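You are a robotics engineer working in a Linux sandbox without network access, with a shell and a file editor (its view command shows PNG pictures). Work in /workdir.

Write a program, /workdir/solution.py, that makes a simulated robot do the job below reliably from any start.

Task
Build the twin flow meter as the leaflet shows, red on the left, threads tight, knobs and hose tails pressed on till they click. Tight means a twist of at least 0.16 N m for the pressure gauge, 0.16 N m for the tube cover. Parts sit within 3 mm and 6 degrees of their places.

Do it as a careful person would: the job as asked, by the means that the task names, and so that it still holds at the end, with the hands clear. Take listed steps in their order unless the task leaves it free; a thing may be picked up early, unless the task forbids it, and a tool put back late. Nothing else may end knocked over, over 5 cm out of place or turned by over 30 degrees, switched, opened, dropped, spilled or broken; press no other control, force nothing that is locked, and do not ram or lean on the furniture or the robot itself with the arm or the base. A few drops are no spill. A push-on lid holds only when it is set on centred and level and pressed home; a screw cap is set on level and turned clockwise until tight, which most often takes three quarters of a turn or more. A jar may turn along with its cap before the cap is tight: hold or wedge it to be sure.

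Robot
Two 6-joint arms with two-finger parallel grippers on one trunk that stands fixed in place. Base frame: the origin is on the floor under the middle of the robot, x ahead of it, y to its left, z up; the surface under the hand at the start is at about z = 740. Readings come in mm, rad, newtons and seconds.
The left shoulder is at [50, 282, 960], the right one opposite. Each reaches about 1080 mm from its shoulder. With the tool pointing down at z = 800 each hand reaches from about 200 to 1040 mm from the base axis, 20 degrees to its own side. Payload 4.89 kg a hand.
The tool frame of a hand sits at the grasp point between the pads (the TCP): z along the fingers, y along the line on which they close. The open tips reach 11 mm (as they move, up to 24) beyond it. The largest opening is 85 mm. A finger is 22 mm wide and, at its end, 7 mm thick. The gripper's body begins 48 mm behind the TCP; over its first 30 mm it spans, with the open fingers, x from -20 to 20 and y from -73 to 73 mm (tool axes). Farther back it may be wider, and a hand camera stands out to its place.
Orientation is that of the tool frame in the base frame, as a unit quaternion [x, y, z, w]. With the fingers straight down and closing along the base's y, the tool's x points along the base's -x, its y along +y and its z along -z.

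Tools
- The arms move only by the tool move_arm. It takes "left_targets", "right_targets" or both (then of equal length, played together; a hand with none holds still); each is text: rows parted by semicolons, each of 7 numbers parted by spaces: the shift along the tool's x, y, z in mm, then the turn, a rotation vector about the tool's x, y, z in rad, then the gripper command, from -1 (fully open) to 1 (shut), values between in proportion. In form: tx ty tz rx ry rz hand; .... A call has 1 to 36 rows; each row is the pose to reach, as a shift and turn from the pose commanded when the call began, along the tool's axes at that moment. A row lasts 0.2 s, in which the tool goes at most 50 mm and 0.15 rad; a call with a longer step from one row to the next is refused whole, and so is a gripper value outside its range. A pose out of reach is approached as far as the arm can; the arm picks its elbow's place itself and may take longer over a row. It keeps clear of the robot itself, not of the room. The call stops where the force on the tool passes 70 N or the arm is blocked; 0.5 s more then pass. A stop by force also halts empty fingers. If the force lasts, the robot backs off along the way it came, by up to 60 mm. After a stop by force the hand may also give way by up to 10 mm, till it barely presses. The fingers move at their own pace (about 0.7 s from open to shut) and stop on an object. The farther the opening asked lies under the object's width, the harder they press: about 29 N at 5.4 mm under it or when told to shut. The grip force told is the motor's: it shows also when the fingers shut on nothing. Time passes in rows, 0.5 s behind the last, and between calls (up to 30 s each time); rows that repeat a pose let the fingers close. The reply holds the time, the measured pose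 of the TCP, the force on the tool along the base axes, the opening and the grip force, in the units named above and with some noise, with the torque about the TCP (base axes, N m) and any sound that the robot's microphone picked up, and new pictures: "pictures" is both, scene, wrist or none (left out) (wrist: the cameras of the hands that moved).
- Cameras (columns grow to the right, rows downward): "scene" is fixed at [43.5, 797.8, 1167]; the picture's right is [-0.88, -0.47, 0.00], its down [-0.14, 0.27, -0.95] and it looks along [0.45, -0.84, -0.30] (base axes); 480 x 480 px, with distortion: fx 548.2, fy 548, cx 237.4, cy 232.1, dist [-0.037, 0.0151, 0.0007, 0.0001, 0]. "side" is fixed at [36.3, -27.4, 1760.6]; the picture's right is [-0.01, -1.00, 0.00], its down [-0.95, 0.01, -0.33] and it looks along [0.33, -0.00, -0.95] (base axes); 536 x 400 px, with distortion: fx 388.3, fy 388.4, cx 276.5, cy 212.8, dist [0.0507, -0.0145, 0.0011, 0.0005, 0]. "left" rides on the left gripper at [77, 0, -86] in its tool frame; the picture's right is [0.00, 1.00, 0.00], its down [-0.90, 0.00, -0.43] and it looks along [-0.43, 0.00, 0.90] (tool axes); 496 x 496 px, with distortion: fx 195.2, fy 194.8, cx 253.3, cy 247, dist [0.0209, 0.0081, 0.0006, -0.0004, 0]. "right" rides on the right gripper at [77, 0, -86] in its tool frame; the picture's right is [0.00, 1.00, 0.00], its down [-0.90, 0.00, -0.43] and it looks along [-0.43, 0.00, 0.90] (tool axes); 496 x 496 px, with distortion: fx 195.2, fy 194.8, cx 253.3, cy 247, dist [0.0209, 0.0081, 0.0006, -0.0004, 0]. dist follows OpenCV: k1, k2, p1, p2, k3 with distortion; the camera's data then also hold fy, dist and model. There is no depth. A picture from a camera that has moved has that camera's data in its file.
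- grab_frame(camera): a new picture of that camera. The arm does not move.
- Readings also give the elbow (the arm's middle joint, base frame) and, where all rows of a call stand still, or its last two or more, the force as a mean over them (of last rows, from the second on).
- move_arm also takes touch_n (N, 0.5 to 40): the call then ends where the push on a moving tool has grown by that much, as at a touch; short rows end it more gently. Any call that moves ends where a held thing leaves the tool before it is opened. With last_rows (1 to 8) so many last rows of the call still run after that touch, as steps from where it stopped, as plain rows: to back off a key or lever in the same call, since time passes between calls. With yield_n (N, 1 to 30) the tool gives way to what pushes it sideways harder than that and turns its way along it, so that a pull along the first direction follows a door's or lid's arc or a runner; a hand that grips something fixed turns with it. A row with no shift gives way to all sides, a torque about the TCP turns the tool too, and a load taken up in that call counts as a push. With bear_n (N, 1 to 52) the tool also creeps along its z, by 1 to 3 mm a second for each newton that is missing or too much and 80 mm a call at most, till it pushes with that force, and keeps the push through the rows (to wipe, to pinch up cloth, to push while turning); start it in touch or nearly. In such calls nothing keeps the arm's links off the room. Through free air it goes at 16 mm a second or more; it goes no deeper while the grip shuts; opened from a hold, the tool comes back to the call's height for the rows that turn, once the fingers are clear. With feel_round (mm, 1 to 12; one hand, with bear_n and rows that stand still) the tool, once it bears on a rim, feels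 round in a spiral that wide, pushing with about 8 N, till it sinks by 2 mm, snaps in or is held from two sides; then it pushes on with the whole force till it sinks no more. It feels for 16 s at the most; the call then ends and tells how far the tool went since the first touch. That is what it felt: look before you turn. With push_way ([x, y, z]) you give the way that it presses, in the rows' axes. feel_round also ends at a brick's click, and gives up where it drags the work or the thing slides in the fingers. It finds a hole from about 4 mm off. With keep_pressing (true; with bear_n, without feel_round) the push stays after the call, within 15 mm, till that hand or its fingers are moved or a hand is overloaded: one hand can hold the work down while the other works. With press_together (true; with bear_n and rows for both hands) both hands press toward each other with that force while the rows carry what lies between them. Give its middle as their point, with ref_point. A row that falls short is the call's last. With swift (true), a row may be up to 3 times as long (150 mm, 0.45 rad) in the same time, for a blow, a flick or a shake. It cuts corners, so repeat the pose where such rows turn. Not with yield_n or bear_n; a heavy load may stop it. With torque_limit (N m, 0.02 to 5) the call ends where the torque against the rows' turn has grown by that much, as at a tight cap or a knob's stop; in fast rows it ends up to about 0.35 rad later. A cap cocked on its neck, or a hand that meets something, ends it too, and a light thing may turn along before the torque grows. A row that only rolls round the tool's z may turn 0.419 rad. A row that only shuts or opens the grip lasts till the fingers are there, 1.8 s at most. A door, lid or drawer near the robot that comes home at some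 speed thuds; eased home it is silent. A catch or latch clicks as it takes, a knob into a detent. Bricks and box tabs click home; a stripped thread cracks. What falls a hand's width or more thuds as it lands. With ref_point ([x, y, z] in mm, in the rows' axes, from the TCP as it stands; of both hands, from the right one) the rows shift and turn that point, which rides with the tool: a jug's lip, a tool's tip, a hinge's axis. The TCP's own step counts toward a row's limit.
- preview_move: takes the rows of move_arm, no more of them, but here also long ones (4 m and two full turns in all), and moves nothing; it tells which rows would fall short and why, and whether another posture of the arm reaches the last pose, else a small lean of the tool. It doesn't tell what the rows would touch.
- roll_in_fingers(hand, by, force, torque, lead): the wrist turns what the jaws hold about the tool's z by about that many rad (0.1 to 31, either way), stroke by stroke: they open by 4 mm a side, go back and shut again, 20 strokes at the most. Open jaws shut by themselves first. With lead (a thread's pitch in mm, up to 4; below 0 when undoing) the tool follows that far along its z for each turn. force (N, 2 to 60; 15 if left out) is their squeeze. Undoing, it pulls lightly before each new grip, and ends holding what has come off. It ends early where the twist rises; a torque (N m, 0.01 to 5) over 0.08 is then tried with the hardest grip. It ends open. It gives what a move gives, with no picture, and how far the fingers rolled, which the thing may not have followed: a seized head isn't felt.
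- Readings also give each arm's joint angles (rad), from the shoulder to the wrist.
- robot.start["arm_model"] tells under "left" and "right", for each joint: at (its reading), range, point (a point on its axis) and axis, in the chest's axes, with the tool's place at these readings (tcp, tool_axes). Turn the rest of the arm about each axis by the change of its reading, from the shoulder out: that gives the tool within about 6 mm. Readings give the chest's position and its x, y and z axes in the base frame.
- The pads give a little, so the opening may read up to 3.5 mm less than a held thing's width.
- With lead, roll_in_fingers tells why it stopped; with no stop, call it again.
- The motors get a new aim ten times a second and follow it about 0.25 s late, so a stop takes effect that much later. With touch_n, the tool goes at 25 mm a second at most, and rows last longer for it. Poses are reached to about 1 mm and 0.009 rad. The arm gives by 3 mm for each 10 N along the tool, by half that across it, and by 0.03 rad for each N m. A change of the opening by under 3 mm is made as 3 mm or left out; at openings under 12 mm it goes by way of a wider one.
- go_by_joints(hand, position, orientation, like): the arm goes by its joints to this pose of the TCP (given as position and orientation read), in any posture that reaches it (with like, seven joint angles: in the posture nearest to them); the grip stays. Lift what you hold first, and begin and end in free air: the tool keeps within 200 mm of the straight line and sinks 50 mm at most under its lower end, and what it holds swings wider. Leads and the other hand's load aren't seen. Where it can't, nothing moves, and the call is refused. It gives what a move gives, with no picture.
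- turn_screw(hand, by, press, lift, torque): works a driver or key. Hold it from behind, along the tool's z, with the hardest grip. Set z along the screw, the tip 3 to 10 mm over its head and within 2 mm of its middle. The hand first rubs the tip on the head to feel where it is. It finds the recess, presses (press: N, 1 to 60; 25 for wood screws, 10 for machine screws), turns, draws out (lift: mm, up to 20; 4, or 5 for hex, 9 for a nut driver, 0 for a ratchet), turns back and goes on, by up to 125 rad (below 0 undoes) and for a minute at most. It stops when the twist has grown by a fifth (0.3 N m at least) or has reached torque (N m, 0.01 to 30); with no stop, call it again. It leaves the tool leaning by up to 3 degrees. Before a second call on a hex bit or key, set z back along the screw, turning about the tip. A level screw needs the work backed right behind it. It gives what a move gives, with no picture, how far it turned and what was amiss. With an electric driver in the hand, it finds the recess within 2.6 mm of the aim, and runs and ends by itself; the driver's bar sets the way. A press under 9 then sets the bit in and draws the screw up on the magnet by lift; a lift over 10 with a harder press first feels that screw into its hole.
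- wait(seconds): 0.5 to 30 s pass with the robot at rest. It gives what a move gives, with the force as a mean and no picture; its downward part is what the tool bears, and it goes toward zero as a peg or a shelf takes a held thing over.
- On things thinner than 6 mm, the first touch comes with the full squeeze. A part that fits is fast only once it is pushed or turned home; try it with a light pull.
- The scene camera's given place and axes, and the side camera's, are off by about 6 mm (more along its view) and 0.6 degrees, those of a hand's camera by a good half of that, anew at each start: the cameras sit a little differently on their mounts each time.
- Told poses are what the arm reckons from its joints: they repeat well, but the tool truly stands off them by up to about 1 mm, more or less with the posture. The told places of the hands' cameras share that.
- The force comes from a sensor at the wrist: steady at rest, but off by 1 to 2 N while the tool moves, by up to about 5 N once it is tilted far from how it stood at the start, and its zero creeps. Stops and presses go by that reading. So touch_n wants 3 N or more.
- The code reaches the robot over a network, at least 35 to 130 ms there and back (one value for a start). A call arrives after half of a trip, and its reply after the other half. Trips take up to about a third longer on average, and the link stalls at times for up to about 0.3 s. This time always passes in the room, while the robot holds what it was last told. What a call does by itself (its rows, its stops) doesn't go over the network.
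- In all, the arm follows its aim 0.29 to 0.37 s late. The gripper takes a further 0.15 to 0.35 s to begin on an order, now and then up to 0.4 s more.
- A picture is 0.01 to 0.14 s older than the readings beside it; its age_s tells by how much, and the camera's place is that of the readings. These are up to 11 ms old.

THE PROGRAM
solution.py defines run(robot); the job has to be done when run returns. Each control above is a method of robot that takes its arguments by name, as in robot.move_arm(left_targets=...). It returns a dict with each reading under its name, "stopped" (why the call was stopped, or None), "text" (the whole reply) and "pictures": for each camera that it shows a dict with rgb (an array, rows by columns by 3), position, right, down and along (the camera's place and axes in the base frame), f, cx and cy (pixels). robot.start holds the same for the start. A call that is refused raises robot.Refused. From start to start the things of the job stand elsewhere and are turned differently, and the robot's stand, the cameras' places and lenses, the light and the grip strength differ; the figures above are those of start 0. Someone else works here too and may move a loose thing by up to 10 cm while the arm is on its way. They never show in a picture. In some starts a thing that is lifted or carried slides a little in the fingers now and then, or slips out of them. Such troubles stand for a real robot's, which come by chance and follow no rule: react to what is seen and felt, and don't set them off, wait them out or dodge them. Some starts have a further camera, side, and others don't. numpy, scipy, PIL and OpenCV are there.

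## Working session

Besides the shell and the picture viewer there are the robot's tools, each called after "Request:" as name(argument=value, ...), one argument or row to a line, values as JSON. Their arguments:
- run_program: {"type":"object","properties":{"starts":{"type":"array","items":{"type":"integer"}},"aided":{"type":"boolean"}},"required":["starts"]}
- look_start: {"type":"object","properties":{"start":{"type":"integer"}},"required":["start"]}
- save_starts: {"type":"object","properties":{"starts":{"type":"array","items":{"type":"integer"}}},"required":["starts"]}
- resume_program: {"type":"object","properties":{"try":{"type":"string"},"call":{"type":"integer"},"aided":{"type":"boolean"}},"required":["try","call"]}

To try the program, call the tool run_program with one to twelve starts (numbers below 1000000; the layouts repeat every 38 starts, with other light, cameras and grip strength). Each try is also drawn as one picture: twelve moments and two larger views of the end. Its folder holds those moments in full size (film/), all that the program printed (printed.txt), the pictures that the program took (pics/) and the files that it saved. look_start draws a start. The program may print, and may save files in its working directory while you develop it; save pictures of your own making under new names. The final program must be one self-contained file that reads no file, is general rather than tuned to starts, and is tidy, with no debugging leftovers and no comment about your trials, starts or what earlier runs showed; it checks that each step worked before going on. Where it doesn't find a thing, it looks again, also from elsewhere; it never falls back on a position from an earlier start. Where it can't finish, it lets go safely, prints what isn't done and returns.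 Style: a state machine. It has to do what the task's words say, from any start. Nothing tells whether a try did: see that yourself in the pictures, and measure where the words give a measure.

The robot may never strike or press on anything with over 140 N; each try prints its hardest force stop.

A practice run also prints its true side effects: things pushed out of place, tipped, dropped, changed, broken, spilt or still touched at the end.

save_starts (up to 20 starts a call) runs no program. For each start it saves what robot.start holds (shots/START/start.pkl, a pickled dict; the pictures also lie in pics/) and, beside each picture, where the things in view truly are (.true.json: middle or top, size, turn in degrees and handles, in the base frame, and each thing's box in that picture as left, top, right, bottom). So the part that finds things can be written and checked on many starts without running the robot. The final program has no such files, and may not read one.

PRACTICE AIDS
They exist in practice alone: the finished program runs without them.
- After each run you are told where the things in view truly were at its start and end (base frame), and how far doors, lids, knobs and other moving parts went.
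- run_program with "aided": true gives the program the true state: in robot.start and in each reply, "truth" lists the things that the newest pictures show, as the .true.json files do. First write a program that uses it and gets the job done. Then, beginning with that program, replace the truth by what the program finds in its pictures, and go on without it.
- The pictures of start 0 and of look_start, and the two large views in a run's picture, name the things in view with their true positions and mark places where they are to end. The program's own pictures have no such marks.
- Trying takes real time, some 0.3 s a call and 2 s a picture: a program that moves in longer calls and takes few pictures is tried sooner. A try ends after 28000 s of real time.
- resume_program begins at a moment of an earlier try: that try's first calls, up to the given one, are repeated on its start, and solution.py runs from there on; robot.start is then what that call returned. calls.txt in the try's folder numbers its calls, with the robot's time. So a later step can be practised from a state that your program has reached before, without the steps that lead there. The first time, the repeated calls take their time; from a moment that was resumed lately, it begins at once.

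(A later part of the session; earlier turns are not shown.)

```bash
cd /workdir; ls; ls src dev; wc -l src/*; cat dev/build.sh
```

```text
dev
pics
runs
shots
solution.py
src
start0
dev:
__pycache__
ba.py
ba0.pkl
ba1.pkl
ba2.py
ba3.py
base.py
build.sh
collect.py
data.py
geo.py
layouts.py
main.py
mo.py
t_clutter.py
t_find.py
t_near.py
vis.py
vw.py

src:
a_geometry.py
b_kit.py
c_arms.py
d_views.py
e_parts.py
   96 src/a_geometry.py
  125 src/b_kit.py
  206 src/c_arms.py
  204 src/d_views.py
  148 src/e_parts.py
  779 total
#!/bin/bash
cd /workdir && cat src/[a-z]_*.py > dev/main.py && python3 -c "import ast;ast.parse(open('dev/main.py').read())"
```

```bash
cd /workdir; cat src/a_geometry.py src/b_kit.py
```

```text
"""Builds the twin flow meter with two arms and their hand cameras.

The job is a state machine (class Job, at the end of the file). It finds the
block, calibrates both hand cameras on it, surveys the bench, and then takes
the leaflet's steps in order: locate a part, pick it, pass it to the other hand
if it lies on its side, seat it, press or screw it home, and check it.

Lengths are in mm, angles in rad unless a name says degrees, forces in N.
"""
import itertools
import math
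from dataclasses import dataclass, field
from typing import NamedTuple

import cv2
import numpy as np
from scipy import ndimage
from scipy.spatial.transform import Rotation

UP = np.array([0.0, 0.0, 1.0])


class Trouble(Exception):
    """A step did not go as planned; the job recovers and looks again."""


# --------------------------------------------------------------------------
# Geometry
# --------------------------------------------------------------------------

def norm(vectors):
    return np.sqrt(np.sum(np.square(vectors), axis=-1))


def unit(vectors):
    return vectors / np.maximum(norm(vectors), 1e-9)[..., None]


def turn(rotation_vector):
    return Rotation.from_rotvec(rotation_vector).as_matrix()


def frame(z, x):
    """Axes with the given z, and with x as near to the given x as can be."""
    z = unit(z)
    x = unit(x - z * (x @ z))
    return np.column_stack([x, np.cross(z, x), z])


def heading(degrees):
    return np.array([math.cos(math.radians(degrees)), math.sin(math.radians(degrees)), 0.0])


def downward(degrees=180):
    """The tool pointing down, with its camera toward that heading."""
    return frame(-UP, heading(degrees))


def degrees_between(a, b):
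    return math.degrees(math.acos(np.clip(a @ b, -1, 1)))


def lattice(xs, ys, zs):
    """All points with these coordinates, indexed by x, y and z."""
    return np.stack(np.meshgrid(xs, ys, zs, indexing="ij"), -1).astype(float)


def box_distance(points, low, high):
    outside = np.maximum(np.subtract(low, points), np.subtract(points, high))
    return norm(np.maximum(outside, 0)) + np.minimum(outside.max(-1), 0)


def cylinder_distance(points, foot, axis, length, radius):
    along = (points - foot) @ axis
    radial = norm(points - foot - along[..., None] * axis) - radius
    axial = np.maximum(-along, along - length)
    return np.hypot(np.maximum(radial, 0), np.maximum(axial, 0)) + np.minimum(np.maximum(radial, axial), 0)


class Pose(NamedTuple):
    place: np.ndarray
    axes: np.ndarray

    def to_base(self, points):
        return self.place + np.asarray(points, float) @ self.axes.T

    def to_local(self, points):
        return (points - self.place) @ self.axes

    def shifted(self, offset):
        return Pose(self.place + offset, self.axes)

    def backed(self, distance):
        return self.shifted(-distance * self.axes[:, 2])


# --------------------------------------------------------------------------
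# The kit: shapes of the parts and of the block
# --------------------------------------------------------------------------

class Piece(NamedTuple):
    """A round section of a part, from low to high along its axis, with the roundings of its two rims."""
    low: float
    high: float
    radius: float
    colour: str
    roundings: tuple = (0.5, 0.5)


@dataclass(eq=False)
class Kind:
    """A sort of part. Heights run along its axis from the end that goes down."""
    name: str
    pieces: list
    marker: int              # the piece by whose colour it is spotted
    end_grip: float          # height of the finger tips when it is held from its top
    side_grips: tuple        # heights of the pads' middle when it is held from the side to be passed on
    most_lean: float         # degrees by which it may lean and still be taken from its top
    sunk: float = 0          # height up to which its holder hides it

    def __post_init__(self):
        self.length = max(piece.high for piece in self.pieces)
        self.widest = max(self.pieces, key=lambda piece: piece.radius)
        self.radius = self.widest.radius
        rows = [row for piece in self.pieces for row in self.outline_rows(piece)]
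        self.template = np.array([numbers for numbers, _ in rows], np.float32).T
        colours = np.array([colour for _, colour in rows])
        self.colours = tuple((name, colours == name) for name in np.unique(colours))

    def outline_rows(self, piece):
        """Rows of height, radius, rounding, end, spread and flare; see silhouette()."""
        span = piece.high - piece.low
        heights = np.linspace(piece.low + 3, piece.high - 3, min(round(span / 4), 9))
        rows = [(height, piece.radius, 0, 0, 0, side) for height in heights for side in (-1, 1)]
        for end, height, rounding in zip((-1, 1), piece[:2], piece.roundings):
            if any(other.low < height + end * 0.1 < other.high and other.radius > piece.radius - 1.5
                   and other.colour != "clear" and span > 1 for other in self.pieces):
                continue
            rim = (height - end * rounding, piece.radius, rounding, end)
            rows += [(*rim, math.tan(angle), 0) for angle in np.linspace(-1, 1, 3 + int(piece.radius / 3))]
            rows += [(*rim, 2 * side, side) for side in (-1, 1)]
        return [(row, piece.colour) for row in rows]

    def width(self, low, high):
        """The largest diameter between two heights."""
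        return 2 * max(piece.radius for piece in self.pieces if piece.low < high and piece.high > low)


def knob(colour):
    return Kind(colour + " knob", [Piece(0, 18, 13.3, colour, (1.5, 1.5))], 0, 5, (-4.5,), 40)


def flow_float(colour):
    return Kind(colour + " float", [Piece(0, 18, 5.1, colour, (2.5, 2.5))], 0, 9, (-3.5,), 15)


RED_KNOB, GREEN_KNOB = knob("red"), knob("green")
RED_FLOAT, GREEN_FLOAT = flow_float("red"), flow_float("green")
FILTER = Kind("filter", [Piece(0, 18, 5.3, "bronze", (2.5, 0.3))], 0, 9, (-3.5,), 15)
TAIL = Kind("hose tail", [Piece(0, 14.5, 4.9, "brass", (1.5, 0)), Piece(14.5, 24.5, 8.7, "brass"),
                          Piece(24.5, 46, 3.8, "brass")], 1, 28, (14, 10), 20, 14)
GAUGE = Kind("gauge", [Piece(0, 10, 5.7, "brass"), Piece(10, 20, 8.7, "brass"), Piece(20, 41.7, 25, "dark"),
                       Piece(41.7, 42, 23.5, "white", (0, 0))], 3, 23, (8,), 50)
TUBE = Kind("flow tube", [Piece(0, 22, 9, "white"), Piece(22, 85, 9, "clear")], 0, 62, (30, 15, 45), 15, 16)
COVER = Kind("tube cover", [Piece(0, 15, 19.5, "dark", (1, 1)), Piece(15, 103, 18, "clear", (0, 9))],
             0, 75, (45, 30, 58), 15)


@dataclass(eq=False)
class Part:
    """A part at its foot and axis: in the base frame, or in the tool frame while it is held."""
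    kind: Kind
    foot: np.ndarray
    axis: np.ndarray
    quality: float = 1.0

    def at(self, height):
        return self.foot + np.multiply.outer(height, self.axis)

    @property
    def middle(self):
        return self.at(self.kind.length / 2)

    @property
    def lean(self):
        return degrees_between(self.axis, UP)

    def flipped(self):
        return Part(self.kind, self.at(self.kind.length), -self.axis, self.quality)

    def held_in(self, pose):
        return Part(self.kind, pose.to_local(self.foot), self.axis @ pose.axes, self.quality)

    def carried_to(self, pose):
        return Part(self.kind, pose.to_base(self.foot), pose.axes @ self.axis, self.quality)

    def distance(self, points):
        return np.min([cylinder_distance(points, self.at(piece.low), self.axis, piece.high - piece.low, piece.radius)
                       for piece in self.kind.pieces], axis=0)

    def extent(self):
        """Heights of its lowest and highest point."""
        rims = [self.at(height)[2] + side * piece.radius * norm(self.axis[:2])
                for piece in self.kind.pieces for height in piece[:2] for side in (-1, 1)]
        return min(rims), max(rims)


# The block's frame has its origin in the middle of its top, x toward the inlet and y to the left.
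BLOCK_HEIGHT, MAT_HEIGHT = 36.0, 10.0
BLOCK_BOXES = [((-47.5, -105, -36), (47.5, 105, 0)), ((47.5, -9, -28), (68, 9, -8))]
FITTINGS = [(20, 0, 30, 11)] + [(x, side * y, height, radius) for side in (1, -1) for x, y, height, radius in
                                ((24, 66, 12, 14), (-28, 88, 16.5, 9.5), (-28, 45, 8, 10), (-28, 45, 21, 3.5))]


def block_distance(block, points):
    local = block.to_local(points)
    boxes = [box_distance(local, low, high) for low, high in BLOCK_BOXES]
    posts = [cylinder_distance(local, np.array([x, y, 0]), UP, height, radius) for x, y, height, radius in FITTINGS]
    return np.min(boxes + posts, axis=0)
```

```bash
cd /workdir; cat src/c_arms.py
```

```text
# --------------------------------------------------------------------------
# Arms and grippers
# --------------------------------------------------------------------------

FULLY_OPEN = 85.0
ARM_BASE = np.array([60.0, 420.0, 960.0])
UPPER_ARM, FOREARM, WRIST_OFFSET, WRIST_LINK, TOOL_LENGTH = 425.0, 392.0, 134.0, 100.0, 242.0
ROLL_LIMIT = 2.9
BASE_KEEP_OUT = 290.0


def tip_length(gap):
    """How far the finger tips reach beyond the TCP at this opening."""
    return math.sqrt(57.5 ** 2 - (37 - (85.3 - min(gap, FULLY_OPEN)) / 2) ** 2) - 33


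def finger_boxes(gap):
    """Pads and links of both fingers, as x, y and z ranges in the tool frame."""
    half, end = gap / 2, tip_length(gap)
    boxes = [((-11, 11), (half, half + 7.5), (end - 37.5, end)),
             ((-13.5, 13.5), (half, half + 14), (end - 45, end - 30)),
             ((-13.5, 13.5), (half, half + 26), (end - 60, end - 42)),
             ((-20, 20), (half, max(half + 31, 64)), (-95, end - 58))]
    return boxes + [(x, (-y[1], -y[0]), z) for x, y, z in boxes]


def hand_points(gap):
    """Points on those surfaces of gripper and camera that can meet something, in the tool frame."""
    others = [((-40, 40), (-40, 40), (-150, -66)), ((64, 104), (-17, 17), (-118, -80))]
    points = []
    for box in finger_boxes(gap) + others:
        spacing = 6 if box[2][1] > -25 else 14
        grid = lattice(*(np.linspace(a, b, max(2, round((b - a) / spacing) + 1)) for a, b in box))
        points += [grid[:, :, -1].reshape(-1, 3), grid[[0, -1]][:, [0, -1], :-1].reshape(-1, 3)]
    return np.vstack(points)


class Hand:
    """One arm: its newest readings, its camera's calibration and what it holds."""

    def __init__(self, name, side):
        self.name, self.side = name, side
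        self.mirror = np.array([1, side, 1])
        self.gap = FULLY_OPEN
        self.mount = np.zeros(6)
        self.load = None

    def read(self, reply):
        axes = Rotation.from_quat(reply[self.name + "_orientation"]).as_matrix()
        self.pose = Pose(np.array(reply[self.name + "_position"], float), axes)
        self.width = reply[self.name + "_width"]
        self.force = np.array(reply[self.name + "_contact_force"], float)
        self.torque = np.array(reply[self.name + "_wrist_torque"], float)

    def wrist(self, place, z):
        """Wrist centre from the arm's base, pitch axis and wrist axis, mirrored onto the left arm."""
        centre = (place - TOOL_LENGTH * z) * self.mirror - ARM_BASE
        pan = -math.atan2(centre[1], centre[0]) - math.asin(min(1, WRIST_OFFSET / norm(centre[:2])))
        pitch_axis = np.array([math.sin(pan), math.cos(pan), 0])
        return centre, pitch_axis, unit(np.cross(z * self.mirror, pitch_axis))

    def roll(self, pose):
        """The last joint's angle at this pose."""
        wrist_axis = self.wrist(pose.place, pose.axes[:, 2])[2]
        x, z = pose.axes[:, 0] * self.mirror, pose.axes[:, 2] * self.mirror
        return math.atan2(x @ np.cross(z, wrist_axis), -x @ wrist_axis)

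    def rolled(self, place, z, roll):
        """The pose at this place and direction with the last joint at that angle."""
        wrist_axis = self.wrist(place, z)[2]
        x = math.sin(roll) * np.cross(z * self.mirror, wrist_axis) - math.cos(roll) * wrist_axis
        return Pose(place, frame(z, x * self.mirror))

    def wrist_points(self, pose):
        """Middles of the three wrist housings in the base frame."""
        centre, pitch_axis, wrist_axis = self.wrist(pose.place, pose.axes[:, 2])
        second = centre - WRIST_LINK * wrist_axis
        return (np.array([centre, second, second + WRIST_OFFSET * pitch_axis]) + ARM_BASE) * self.mirror

    def reaches(self, pose):
        centre, pitch_axis, wrist_axis = self.wrist(pose.place, pose.axes[:, 2])
        span = norm(centre - WRIST_LINK * wrist_axis + WRIST_OFFSET * pitch_axis)
        nearest = min(norm(centre[:2]), norm((pose.place * self.mirror - ARM_BASE)[:2]))
        return (nearest > BASE_KEEP_OUT and 170 < span < UPPER_ARM + FOREARM - 25
                and abs(pose.axes[:, 2] * self.mirror @ pitch_axis) < 0.95 and abs(self.roll(pose)) < ROLL_LIMIT)

    def line(self, start, goal, step, twist):
        """Poses from start to goal, at most step and twist apart, with the last joint turning evenly."""
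        rolls = self.roll(start), self.roll(goal)
        count = max(1, math.ceil(norm(goal.place - start.place) / step))
        while True:
            poses = [self.rolled(start.place + t * (goal.place - start.place),
                                 unit(start.axes[:, 2] + t * (goal.axes[:, 2] - start.axes[:, 2])),
                                 rolls[0] + t * (rolls[1] - rolls[0])) for t in np.linspace(0, 1, count + 1)]
            turns = Rotation.from_matrix([pose.axes for pose in poses])
            largest = (turns[:-1].inv() * turns[1:]).magnitude().max()
            if largest <= twist:
                return poses[1:]
            count = max(count + 1, math.ceil(count * largest / twist))

    def rows(self, path):
        """The text for move_arm of a path of poses and openings, from where the hand is now."""
        rows, last = [], np.zeros(3)
        for pose, gap in path:
            twist = Rotation.from_matrix(self.pose.axes.T @ pose.axes).as_rotvec()
            last = twist + unit(twist) * math.tau * round((last - twist) @ unit(twist) / math.tau)
            numbers = [*self.pose.to_local(pose.place), *last, np.clip(1 - 2 * gap / FULLY_OPEN, -1, 1)]
            rows.append(" ".join(f"{number:.4f}" for number in numbers))
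        return ";".join(rows)

    def hang(self, axes):
        """How far gripper, camera and load hang under the TCP at this orientation."""
        lowest = (hand_points(self.width) @ axes[2]).min()
        if self.load:
            ends = self.load.foot + np.outer([0, self.load.kind.length], self.load.axis)
            lowest = min(lowest, (ends @ axes[2]).min() - self.load.kind.radius * norm((axes @ self.load.axis)[:2]))
        return -lowest


class Arms:
    """Moves the two hands and takes their pictures."""

    def __init__(self, robot):
        self.robot = robot
        self.left, self.right = self.hands = Hand("left", 1), Hand("right", -1)
        self.read(robot.start)

    def read(self, reply):
        self.reply = reply
        for hand in self.hands:
            hand.read(reply)

    def other(self, hand):
        return self.right if hand is self.left else self.left

    def heard_click(self):
        return any(line.startswith("heard") and ("snap" in line or "click" in line)
                   for line in self.reply["text"].splitlines())

    def play(self, paths, **options):
        """Runs paths of poses and openings; tells whether a stop that was asked for ended them."""
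        length = max(map(len, paths.values()))
        paths = {hand: path + path[-1:] * (length - len(path)) for hand, path in paths.items()}
        for first in range(0, length, 36):
            pieces = {hand: path[first:first + 36] for hand, path in paths.items()}
            targets = {hand.name + "_targets": hand.rows(piece) for hand, piece in pieces.items()}
            try:
                self.read(self.robot.move_arm(**targets, **options))
            except self.robot.Refused as refusal:
                raise Trouble(f"a move was refused: {refusal}")
            for hand, piece in pieces.items():
                hand.gap = piece[-1][1]
            stopped = self.reply["stopped"]
            if "out of reach" in self.reply["text"]:
                raise Trouble("a pose was out of reach")
            if stopped and {"touch_n", "torque_limit", "feel_round"} & set(options):
                return True
            if stopped:
                raise Trouble(stopped)
        return False

    def glide(self, hand, goal, gap=None, step=45, twist=0.14, **options):
        """A straight move of one hand at an easy pace."""
        gap = hand.gap if gap is None else gap
        return self.play({hand: [(pose, gap) for pose in hand.line(hand.pose, goal, step, twist)]}, **options)

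    def grip(self, hand, gap):
        self.play({hand: [(hand.pose, gap)]})

    def route(self, hand, goal, floor, gap=None):
        """A path that rises till all of the hand is above the floor, crosses over, and comes down on the goal."""
        def lifted(pose):
            return pose.shifted(UP * max(0, floor + hand.hang(pose.axes) - pose.place[2]))

        start, end = lifted(hand.pose), lifted(goal)
        poses = [lifted(pose) for pose in hand.line(start, end, 95, 0.38)]
        if end.place[2] > goal.place[2] + 1:
            poses += [end] + hand.line(end, goal, 60, 0.38)
        path = [(pose, hand.gap if gap is None else gap) for pose in poses + [goal]]
        if start.place[2] > hand.pose.place[2] + 1:
            path = [(pose, hand.gap) for pose in hand.line(hand.pose, start, 60, 0.38) + [start]] + path
        return path

    def travel(self, routes):
        """Runs routes swiftly; of two hands, the second waits till the first is out of its way."""
        if len(routes) == 2:
            (_, leading), (follower, path) = routes.items()
            for _ in leading:
                pairs = zip(leading + leading[-1:] * len(path), path + path[-1:] * len(leading))
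                if min(norm((a.place - b.place)[:2]) for (a, _), (b, _) in pairs) > 260:
                    break
                path = [(follower.pose, follower.gap)] + path
            routes = {**routes, follower: path}
        self.play(routes, swift=True)

    def falls_short(self, hand, poses):
        reply = self.robot.preview_move(**{hand.name + "_targets": hand.rows([(pose, hand.gap) for pose in poses])})
        return "fall short" in reply["text"]

    def wait(self, seconds):
        self.read(self.robot.wait(seconds=seconds))

    def look(self, hand):
        return View(hand, self.robot.grab_frame(camera=hand.name)["pictures"][hand.name])
```

```bash
cd /workdir; cat src/d_views.py src/e_parts.py
```

```text
# --------------------------------------------------------------------------
# Pictures
# --------------------------------------------------------------------------

# Ranges of hue (degrees), saturation and value, after white balance.
COLOURS = {
    "red": ((-14, 12), (0.45, 2), (0.08, 2)),
    "green": ((118, 158), (0.39, 2), (0.10, 2)),
    "brass": ((35, 58), (0.42, 2), (0.10, 2)),
    "bronze": ((27, 36), (0.33, 0.60), (0.15, 2)),
    "dark": ((-99, 399), (-1, 0.26), (-1, 0.33)),
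    "white": ((-99, 399), (-1, 0.14), (0.50, 2)),
    "clear": ((-99, 399), (-1, 2), (-1, 2)),
    "blue mat": ((208, 234), (0.24, 0.55), (0.15, 2)),
    "green mat": ((128, 165), (0.14, 0.33), (0.18, 2)),
    "yellow mat": ((40, 49), (0.42, 0.63), (0.40, 2)),
    "table": ((-99, 399), (-1, 0.11), (0.33, 2)),
}
COLOUR_SOFTNESS = (4, 0.08, 0.06)
MATS = ("blue mat", "green mat", "yellow mat")


def sample(image, pixels, interpolation=cv2.INTER_LINEAR):
    """The image's values at any array of pixel positions; zero outside of it."""
    flat = pixels.reshape(-1, 2).astype(np.float32)
    values = cv2.remap(image, np.resize(flat, (len(flat) // 512 + 1, 512, 2)), None, interpolation)
    return values.reshape(-1, *image.shape[2:])[:len(flat)].reshape(pixels.shape[:-1] + image.shape[2:])


class View:
    """A white-balanced picture of a hand camera, with the calibrated pose of that camera."""

    def __init__(self, hand, picture):
        self.hand = hand
        self.focal = np.array([picture["f"], picture["fy"]], np.float32)
        self.middle = np.array([picture["cx"], picture["cy"]], np.float32)
        self.distortion = [float(k) for k in picture["dist"][:4]]
        axes = np.column_stack([picture[name] for name in ("right", "down", "along")])
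        self.told = Pose(np.array(picture["position"], float), Rotation.from_matrix(axes).as_matrix())
        self.correct(hand.mount)
        self.unhidden = np.zeros(picture["rgb"].shape[:2], np.uint8)
        self.unhidden[4:370, 4:-4] = 1
        for box in finger_boxes(hand.width):
            outline = self.project(hand.pose.to_base(lattice(*box).reshape(-1, 3)))
            cv2.fillConvexPoly(self.unhidden, cv2.convexHull(outline.round().astype(np.int32)), 0)
        self.image = self.balanced(picture["rgb"].astype(np.float32))
        self.maps = {}

    def balanced(self, rgb):
        pale = rgb[::3, ::3][self.unhidden[::3, ::3] > 0]
        pale = pale[(pale.max(1) < 250) & (pale.min(1) > 70)]
        cast = np.ones(3, np.float32)
        for tolerance in (0.25, 0.12):
            even = pale / cast
            grey = pale[np.ptp(even, axis=1) < tolerance * even.max(1)]
            if len(grey) > 200:
                cast = np.median(grey / grey.mean(1, keepdims=True), axis=0)
        return rgb / cast

    def correct(self, mount):
        """Applies the mount's error: a shift in mm and a turn in hundredths of a rad."""
        self.place = self.told.to_base(mount[:3])
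        self.axes = self.told.axes @ turn(mount[3:] / 100)

    def project(self, points):
        local = (points - self.place.astype(points.dtype)) @ self.axes.astype(points.dtype)
        depth = np.maximum(local[..., 2], 1)
        x, y = np.clip(local[..., 0] / depth, -2, 2), np.clip(local[..., 1] / depth, -2, 2)
        k1, k2, p1, p2 = self.distortion
        r2 = x * x + y * y
        gain = 1 + r2 * (k1 + k2 * r2) + 2 * (p1 * y + p2 * x)
        return np.stack([x * gain + p2 * r2, y * gain + p1 * r2], -1) * self.focal + self.middle

    def shows(self, points):
        return sample(self.unhidden, self.project(points), cv2.INTER_NEAREST) > 0

    def colour(self, name):
        """For each pixel, from 0 to 1, how well it has that colour."""
        if name not in self.maps:
            hsv = cv2.cvtColor(cv2.GaussianBlur(self.image, (0, 0), 0.6) / 255, cv2.COLOR_RGB2HSV)
            hsv[..., 0] = (hsv[..., 0] + 60) % 360 - 60
            fit = 1
            for channel, (low, high), softness in zip(cv2.split(hsv), COLOURS[name], COLOUR_SOFTNESS):
                fit = fit * np.clip(np.minimum(channel - low, high - channel) / softness + 1, 0, 1)
            self.maps[name] = fit
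        return self.maps[name]


class Outline(NamedTuple):
    """Points on edges as one view sees them, their outward normals, and how much each counts."""
    points: np.ndarray
    normals: np.ndarray
    weights: np.ndarray
    colours: tuple = ()


def find_edges(view, outline, reach):
    """Searches across each outline point; gives the edges' pixels, their normals and weights."""
    pixels = view.project(outline.points)
    along = unit(view.project(outline.points + 0.1 * unit(np.cross(outline.normals, outline.points - view.place))) - pixels)
    across = along[:, ::-1] * [1, -1]
    across *= np.sign(np.sum(across * (view.project(outline.points + outline.normals) - pixels), 1))[:, None]
    steps = np.arange(-reach - 1, reach + 1.01, 0.5)
    line = pixels[:, None] + steps[:, None] * across[:, None]
    colours = sum(sample(view.image, line + k * along[:, None], cv2.INTER_CUBIC) for k in (-0.7, 0, 0.7)) / 3
    slope = norm(colours[:, 2:] - colours[:, :-2])
    before, here, after = slope[:, :-2], slope[:, 1:-1], slope[:, 2:]
    peaks = np.where((here >= before) & (here >= after), here * np.exp(-0.7 * (steps[2:-2] / reach) ** 2), 0)
    for name, which in outline.colours:
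        inside = line[which, 2:-2] - 1.5 * across[which, None]
        peaks[which] *= 0.15 + 0.85 * sample(view.colour(name), inside)
    best = np.arange(len(pixels)), peaks.argmax(1)
    bend = np.minimum(before[best] - 2 * here[best] + after[best], -1e-6)
    shift = steps[2:-2][best[1]] + np.clip(0.25 * (before[best] - after[best]) / bend, -0.5, 0.5)
    return pixels + shift[:, None] * across, across, outline.weights * np.clip(peaks[best] / 10 - 0.25, 0, 1)


def fit_edges(views, outline_of, start, spread, reaches):
    """Adjusts a state till its outlines lie on edges; gives it and the share of points that do.

    The spread tells how far each number of the state may be expected to lie from its start.
    """
    start, spread = np.array(start, float), np.array(spread, float)
    state = start

    def misses(trial):
        return np.concatenate([np.sum((view.project(outline_of(trial, view).points) - pixels) * across, 1)
                               for view, (pixels, across, _) in zip(views, edges)])

    for reach in reaches:
        edges = [find_edges(view, outline_of(state, view), reach) for view in views]
        weights = np.concatenate([weight for _, _, weight in edges])
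        miss = misses(state)
        slopes = np.column_stack([(misses(state + 0.01 * way) - miss) / 0.01 for way in np.eye(len(state))])
        step = np.zeros(len(state))
        for _ in range(5):
            robust = weights / (1 + ((miss + slopes @ step) / (0.25 * reach)) ** 2)
            normal = slopes.T @ (slopes * robust[:, None]) + np.diag(spread ** -2)
            step = -np.linalg.solve(normal, slopes.T @ (robust * miss) + (state - start) / spread ** 2)
        state = state + step
    expected = sum(outline_of(state, view).weights.sum() for view in views)
    return state, weights @ np.exp(-misses(state) ** 2) / max(expected, 8)


# --------------------------------------------------------------------------
# Finding the block
# --------------------------------------------------------------------------

def rectangle_edges(x, y, count):
    shares = np.linspace(0.12, 0.88, count)
    points = [(np.interp(t, (0, 1), x), side, 0) for side in y for t in shares]
    points += [(side, np.interp(t, (0, 1), y), 0) for side in x for t in shares]
    return np.array(points), np.repeat([[0, -1, 0], [0, 1, 0], [-1, 0, 0], [1, 0, 0]], count, 0)


FACE_POINTS, FACE_NORMALS = map(np.vstack, zip(
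    rectangle_edges((-46.8, 46.8), (-104.2, 104.2), 12),
    rectangle_edges((-42, -16), (10, 22), 4),
    rectangle_edges((-42, -16), (-22, -10), 4)))


def block_pose(state):
    """The block's state is the middle of its top and its turn in hundredths of a rad."""
    return Pose(state[:3], turn(UP * state[3] / 100))


def block_outline(state, view):
    """The edges of the block's top and of the red and green patches on it."""
    if len(state) > 4:
        view.correct(state[4:])
    pose = block_pose(state)
    points = pose.to_base(FACE_POINTS)
    return Outline(points, FACE_NORMALS @ pose.axes.T, view.shows(points) * 1.0)


def search_block(view, height):
    """Looks for a red and a green patch side by side; gives the best block state and its quality."""
    grid = lattice(np.arange(100, 750), np.arange(-500, 500), [height])[:, :, 0]
    pixels = view.project(grid)
    patches = []
    for name in ("red", "green"):
        _, _, stats, middles = cv2.connectedComponentsWithStats(np.uint8(sample(view.colour(name), pixels) > 0.5))
        sized = (stats[:, cv2.CC_STAT_AREA] > 100) & (stats[:, cv2.CC_STAT_AREA] < 520)
        patches.append([grid[0, 0] + (row, column, 0) for column, row in middles[sized]])
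    fits = [(None, 0)]
    for red, green in itertools.product(*patches):
        if abs(norm(red - green) - 32) < 7:
            ahead = np.cross(unit(red - green), UP)
            start = [*((red + green) / 2 + 29 * ahead), 100 * math.atan2(ahead[1], ahead[0])]
            fits.append(fit_edges([view], block_outline, start, (8, 8, 8, 10), (8, 6, 4, 3, 2, 1.5)))
    return max(fits, key=lambda fit: fit[1])


def calibrate(hand, views, block, height_spread):
    """Fits the camera's mount and the block to several views of one hand; gives the block and the quality."""
    spread = (20, 20, height_spread, 10, 4, 4, 7, 0.8, 0.8, 0.8)
    start = np.array([*block, *hand.mount])
    state, quality = fit_edges(views, block_outline, start, spread, (9, 7, 5, 3, 2, 1.5, 1.5))
    hand.mount = state[4:]
    for view in views:
        view.correct(hand.mount)
    return state[:4], quality


# --------------------------------------------------------------------------
# Finding the parts
# --------------------------------------------------------------------------

# Clear plastic draws what is behind it toward a grey; in judging that, brightness counts less than colour.
CLEAR_TINT = np.float32([125, 135, 138])
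SUBDUED = np.float32(np.eye(3) - 0.6 / 3)


def silhouette(kind, foot, axis, eye):
    """Outline points of one or many poses of a part, their outward normals, and how much of each is seen.

    A point lies on a flank (end 0, flare to either side) or on the rounded rim at the low or high end
    (end -1 or 1), where the spread places it along the rim and a flare turns it into the corner.
    """
    height, radius, rounding, end, spread, flare = kind.template
    along = np.sum((eye - foot) * axis, -1, keepdims=True)
    toward = eye - foot - along * axis
    off_axis = np.maximum(norm(toward), 1)[..., None]
    basis = np.stack([axis, toward / off_axis, np.cross(axis, toward / off_axis)], -2)
    rise = along - height
    reach = np.hypot(rise, off_axis)
    sideways = spread * abs(rise) / reach + flare
    perspective = (abs(flare) * radius / np.maximum(off_axis, radius))
    normals = unit(np.stack([end * off_axis / reach, perspective - end * rise / reach, sideways], -1))
    points = unit(normals * np.float32([0, 1, 1])) * (radius - rounding)[:, None] + normals * rounding[:, None]
    points[..., 0] += height
    low, high, widest = kind.widest[:3]
    exit_height = height + (np.sqrt(np.maximum(widest ** 2 - points[..., 2] ** 2, 0)) - points[..., 1]) * rise / off_axis
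    behind = (radius < widest) & (np.maximum(height, exit_height) > low + 0.5) & (np.minimum(height, exit_height) < high - 0.5)
    behind |= (off_axis < radius) & (end * rise <= 0)
    behind |= (height < kind.sunk) & (axis[..., 2:] > 0.95) & (foot[..., 2:] < 760)
    lengths = np.where(end == 0, off_axis / reach, np.hypot(1, spread * rise / reach) / np.hypot(1, spread))
    return foot[..., None, :] + points @ basis, normals @ basis, ~behind * lengths


def part_outline(part, view):
    points, normals, seen = silhouette(part.kind, part.foot, part.axis, view.place)
    return Outline(points, normals, seen * view.shows(points), part.kind.colours)


def likeness(kind, feet, axes, views, margin):
    """For many poses: the evidence along their outlines, and its mean from 0 to 1.

    An outline is borne out where the right colour lies just inside of it and another just outside.
    """
    totals, counts = np.zeros((2, len(kind.colours), len(feet)))
    for view in views:
        points, normals, seen = silhouette(kind, np.float32(feet), np.float32(axes), np.float32(view.place))
        step = np.float32(margin * norm(feet[0] - view.place) / view.focal[0])
        inner = view.project(points - normals * np.minimum(step, 0.7 * kind.template[1])[:, None])
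        outer = view.project(points + normals * step)
        seen = seen * sample(view.unhidden, outer, cv2.INTER_NEAREST)
        around = sample(view.image, outer)
        change = sample(view.image, inner) - around
        for index, (name, which) in enumerate(kind.colours):
            if name == "clear":
                veil, shift = (CLEAR_TINT - around[:, which]) @ SUBDUED, change[:, which] @ SUBDUED
                along = np.sum(shift * unit(veil), -1)
                stray = norm(shift - np.clip(along, 0, 0.7 * norm(veil))[..., None] * unit(veil))
                fit = np.clip(along / (2 + 0.2 * norm(veil)), 0, 1) / (1 + (stray / 15) ** 2)
            else:
                inside, outside = (sample(view.colour(name), pixels[:, which]) for pixels in (inner, outer))
                fit = inside * np.minimum(norm(change[:, which]) / 45, 1) * (1 - 0.6 * outside)
            totals[index] += np.sum(fit * seen[:, which], 1)
            counts[index] += seen[:, which].sum(1)
    marker = [name for name, _ in kind.colours].index(kind.pieces[kind.marker].colour)
    quality = np.sqrt(totals.sum(0) / (counts.sum(0) + 3) * totals[marker] / (counts[marker] + 3))
    return (quality - 0.2) * counts.sum(0) ** 0.3, quality


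def nearest_views(views, point, count):
    return sorted((view for view in views if view.shows(point)), key=lambda view: norm(view.place - point))[:count]


RESTING_AXES = np.array([UP] * 4 + [heading(degrees) for degrees in range(0, 360, 12)] +
                        [unit(heading(degrees) + 1.4 * UP) for degrees in range(0, 360, 30)])


def search_pose(kind, spot, views, floor, axes=RESTING_AXES):
    """Finds the pose most like the pictures, with the marker piece near a spot and the lowest point on the floor.

    Each axis starts a line of ever finer guesses, and the worse lines are dropped on the way.
    The floor is a range of heights.
    """
    random = np.random.default_rng(0)
    marker = np.mean(kind.pieces[kind.marker][:2])
    rims = np.array([(height - marker, piece.radius) for piece in kind.pieces for height in piece[:2]])
    spots = np.resize(spot, axes.shape)
    for lines, scale in ((24, 1), (14, 0.8), (8, 0.6), (5, 0.45), (4, 0.35), (3, 0.25), (2, 0.17), (1, 0.1)):
        count = len(axes)
        jitter = random.normal(0, 1, (2, count, 1 + 200 // (count + 2), 3))
        jitter[:, :, 0] = 0
        spots = (spots[:, None] + 4 * scale * jitter[0]).reshape(-1, 3)
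        axes = unit(axes[:, None] + min(scale, 0.4) * 8 / kind.length * jitter[1]).reshape(-1, 3)
        under = np.min(np.column_stack([axes[:, 2], -norm(axes[:, :2])]) @ rims.T, 1)
        spots[:, 2] = np.clip(spots[:, 2] + under, *floor) - under
        evidence, quality = likeness(kind, spots - marker * axes, axes, views, 1.2 + 1.8 * scale)
        unsteady = np.clip(5 * np.minimum(abs(axes[:, 2]), norm(axes[:, :2])) - 1, 0, 1)
        evidence *= 1 - np.where((axes[:, 2] > 0) & (kind.most_lean > 30), 0.03, 0.25) * unsteady
        best = evidence.reshape(count, -1).argmax(1) + np.arange(count) * jitter.shape[2]
        best = best[np.argsort(-evidence[best])[:lines]]
        spots, axes = spots[best], axes[best]
        if quality.max() < 0.3 - 0.12 * scale:
            break
    return Part(kind, spots[0] - marker * axes[0], axes[0], quality[best[0]])


def fit_part(part, views, shift=(3, 3, 3), tilt=(15, 15), axes=np.eye(3), reaches=(3, 2, 1.5, 1.5)):
    """Fits a part to edges. It may shift along the given axes by some mm, and tilt by some hundredths of a rad."""
    ways = frame(part.axis, axes[:, np.argmin(abs(part.axis @ axes) * [0.5, 1, 1])])[:, :2]

    def posed(state):
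        axis = unit(part.axis + ways @ state[3:] / 100)
        return Part(part.kind, part.middle + axes @ state[:3] - axis * part.kind.length / 2, axis)

    state, _ = fit_edges(views, lambda state, view: part_outline(posed(state), view), np.zeros(5), (*shift, *tilt), reaches)
    fitted = posed(state)
    fitted.quality = likeness(part.kind, fitted.foot[None], fitted.axis[None], views, 1.4)[1][0]
    return fitted


class Votes:
    """For a grid of places over the bench, the share of views that show each colour there."""

    def __init__(self, views, grid):
        self.grid = np.float32(grid)
        self.views = views
        self.pixels = [view.project(self.grid) for view in views]
        weights = [sample(view.unhidden, pixels, cv2.INTER_NEAREST) / norm(self.grid - np.float32(view.place)) ** 4
                   for view, pixels in zip(views, self.pixels)]
        self.weights = np.array(weights) / (sum(weights) + 1e-15)
        self.shares = {}

    def spots(self, kind, allowed, count):
        """The places that show most clearly as a blob of the colour and size of the kind's marker piece."""
        piece = kind.pieces[kind.marker]
        if piece.colour not in self.shares:
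            self.shares[piece.colour] = sum(sample(view.colour(piece.colour), pixels) * weight
                                            for view, pixels, weight in zip(self.views, self.pixels, self.weights))
        size = 0.6 * piece.radius / norm(self.grid[1, 0, 0] - self.grid[0, 0, 0])
        heat = ndimage.gaussian_filter(self.shares[piece.colour], (size, size, 1))
        heat = (heat - 0.7 * ndimage.gaussian_filter(heat, (2 * size, 2 * size, 0))) * allowed
        heat *= abs(self.grid[..., 2] - self.grid[0, 0, 0, 2] - 25) < (40 if kind is GAUGE else 16 if piece.radius > 15 else 24)
        peaks = (heat == ndimage.maximum_filter(heat, (7, 7, 11))) & (heat > 0.02)
        return self.grid[peaks][np.argsort(-heat[peaks])[:count]]
```

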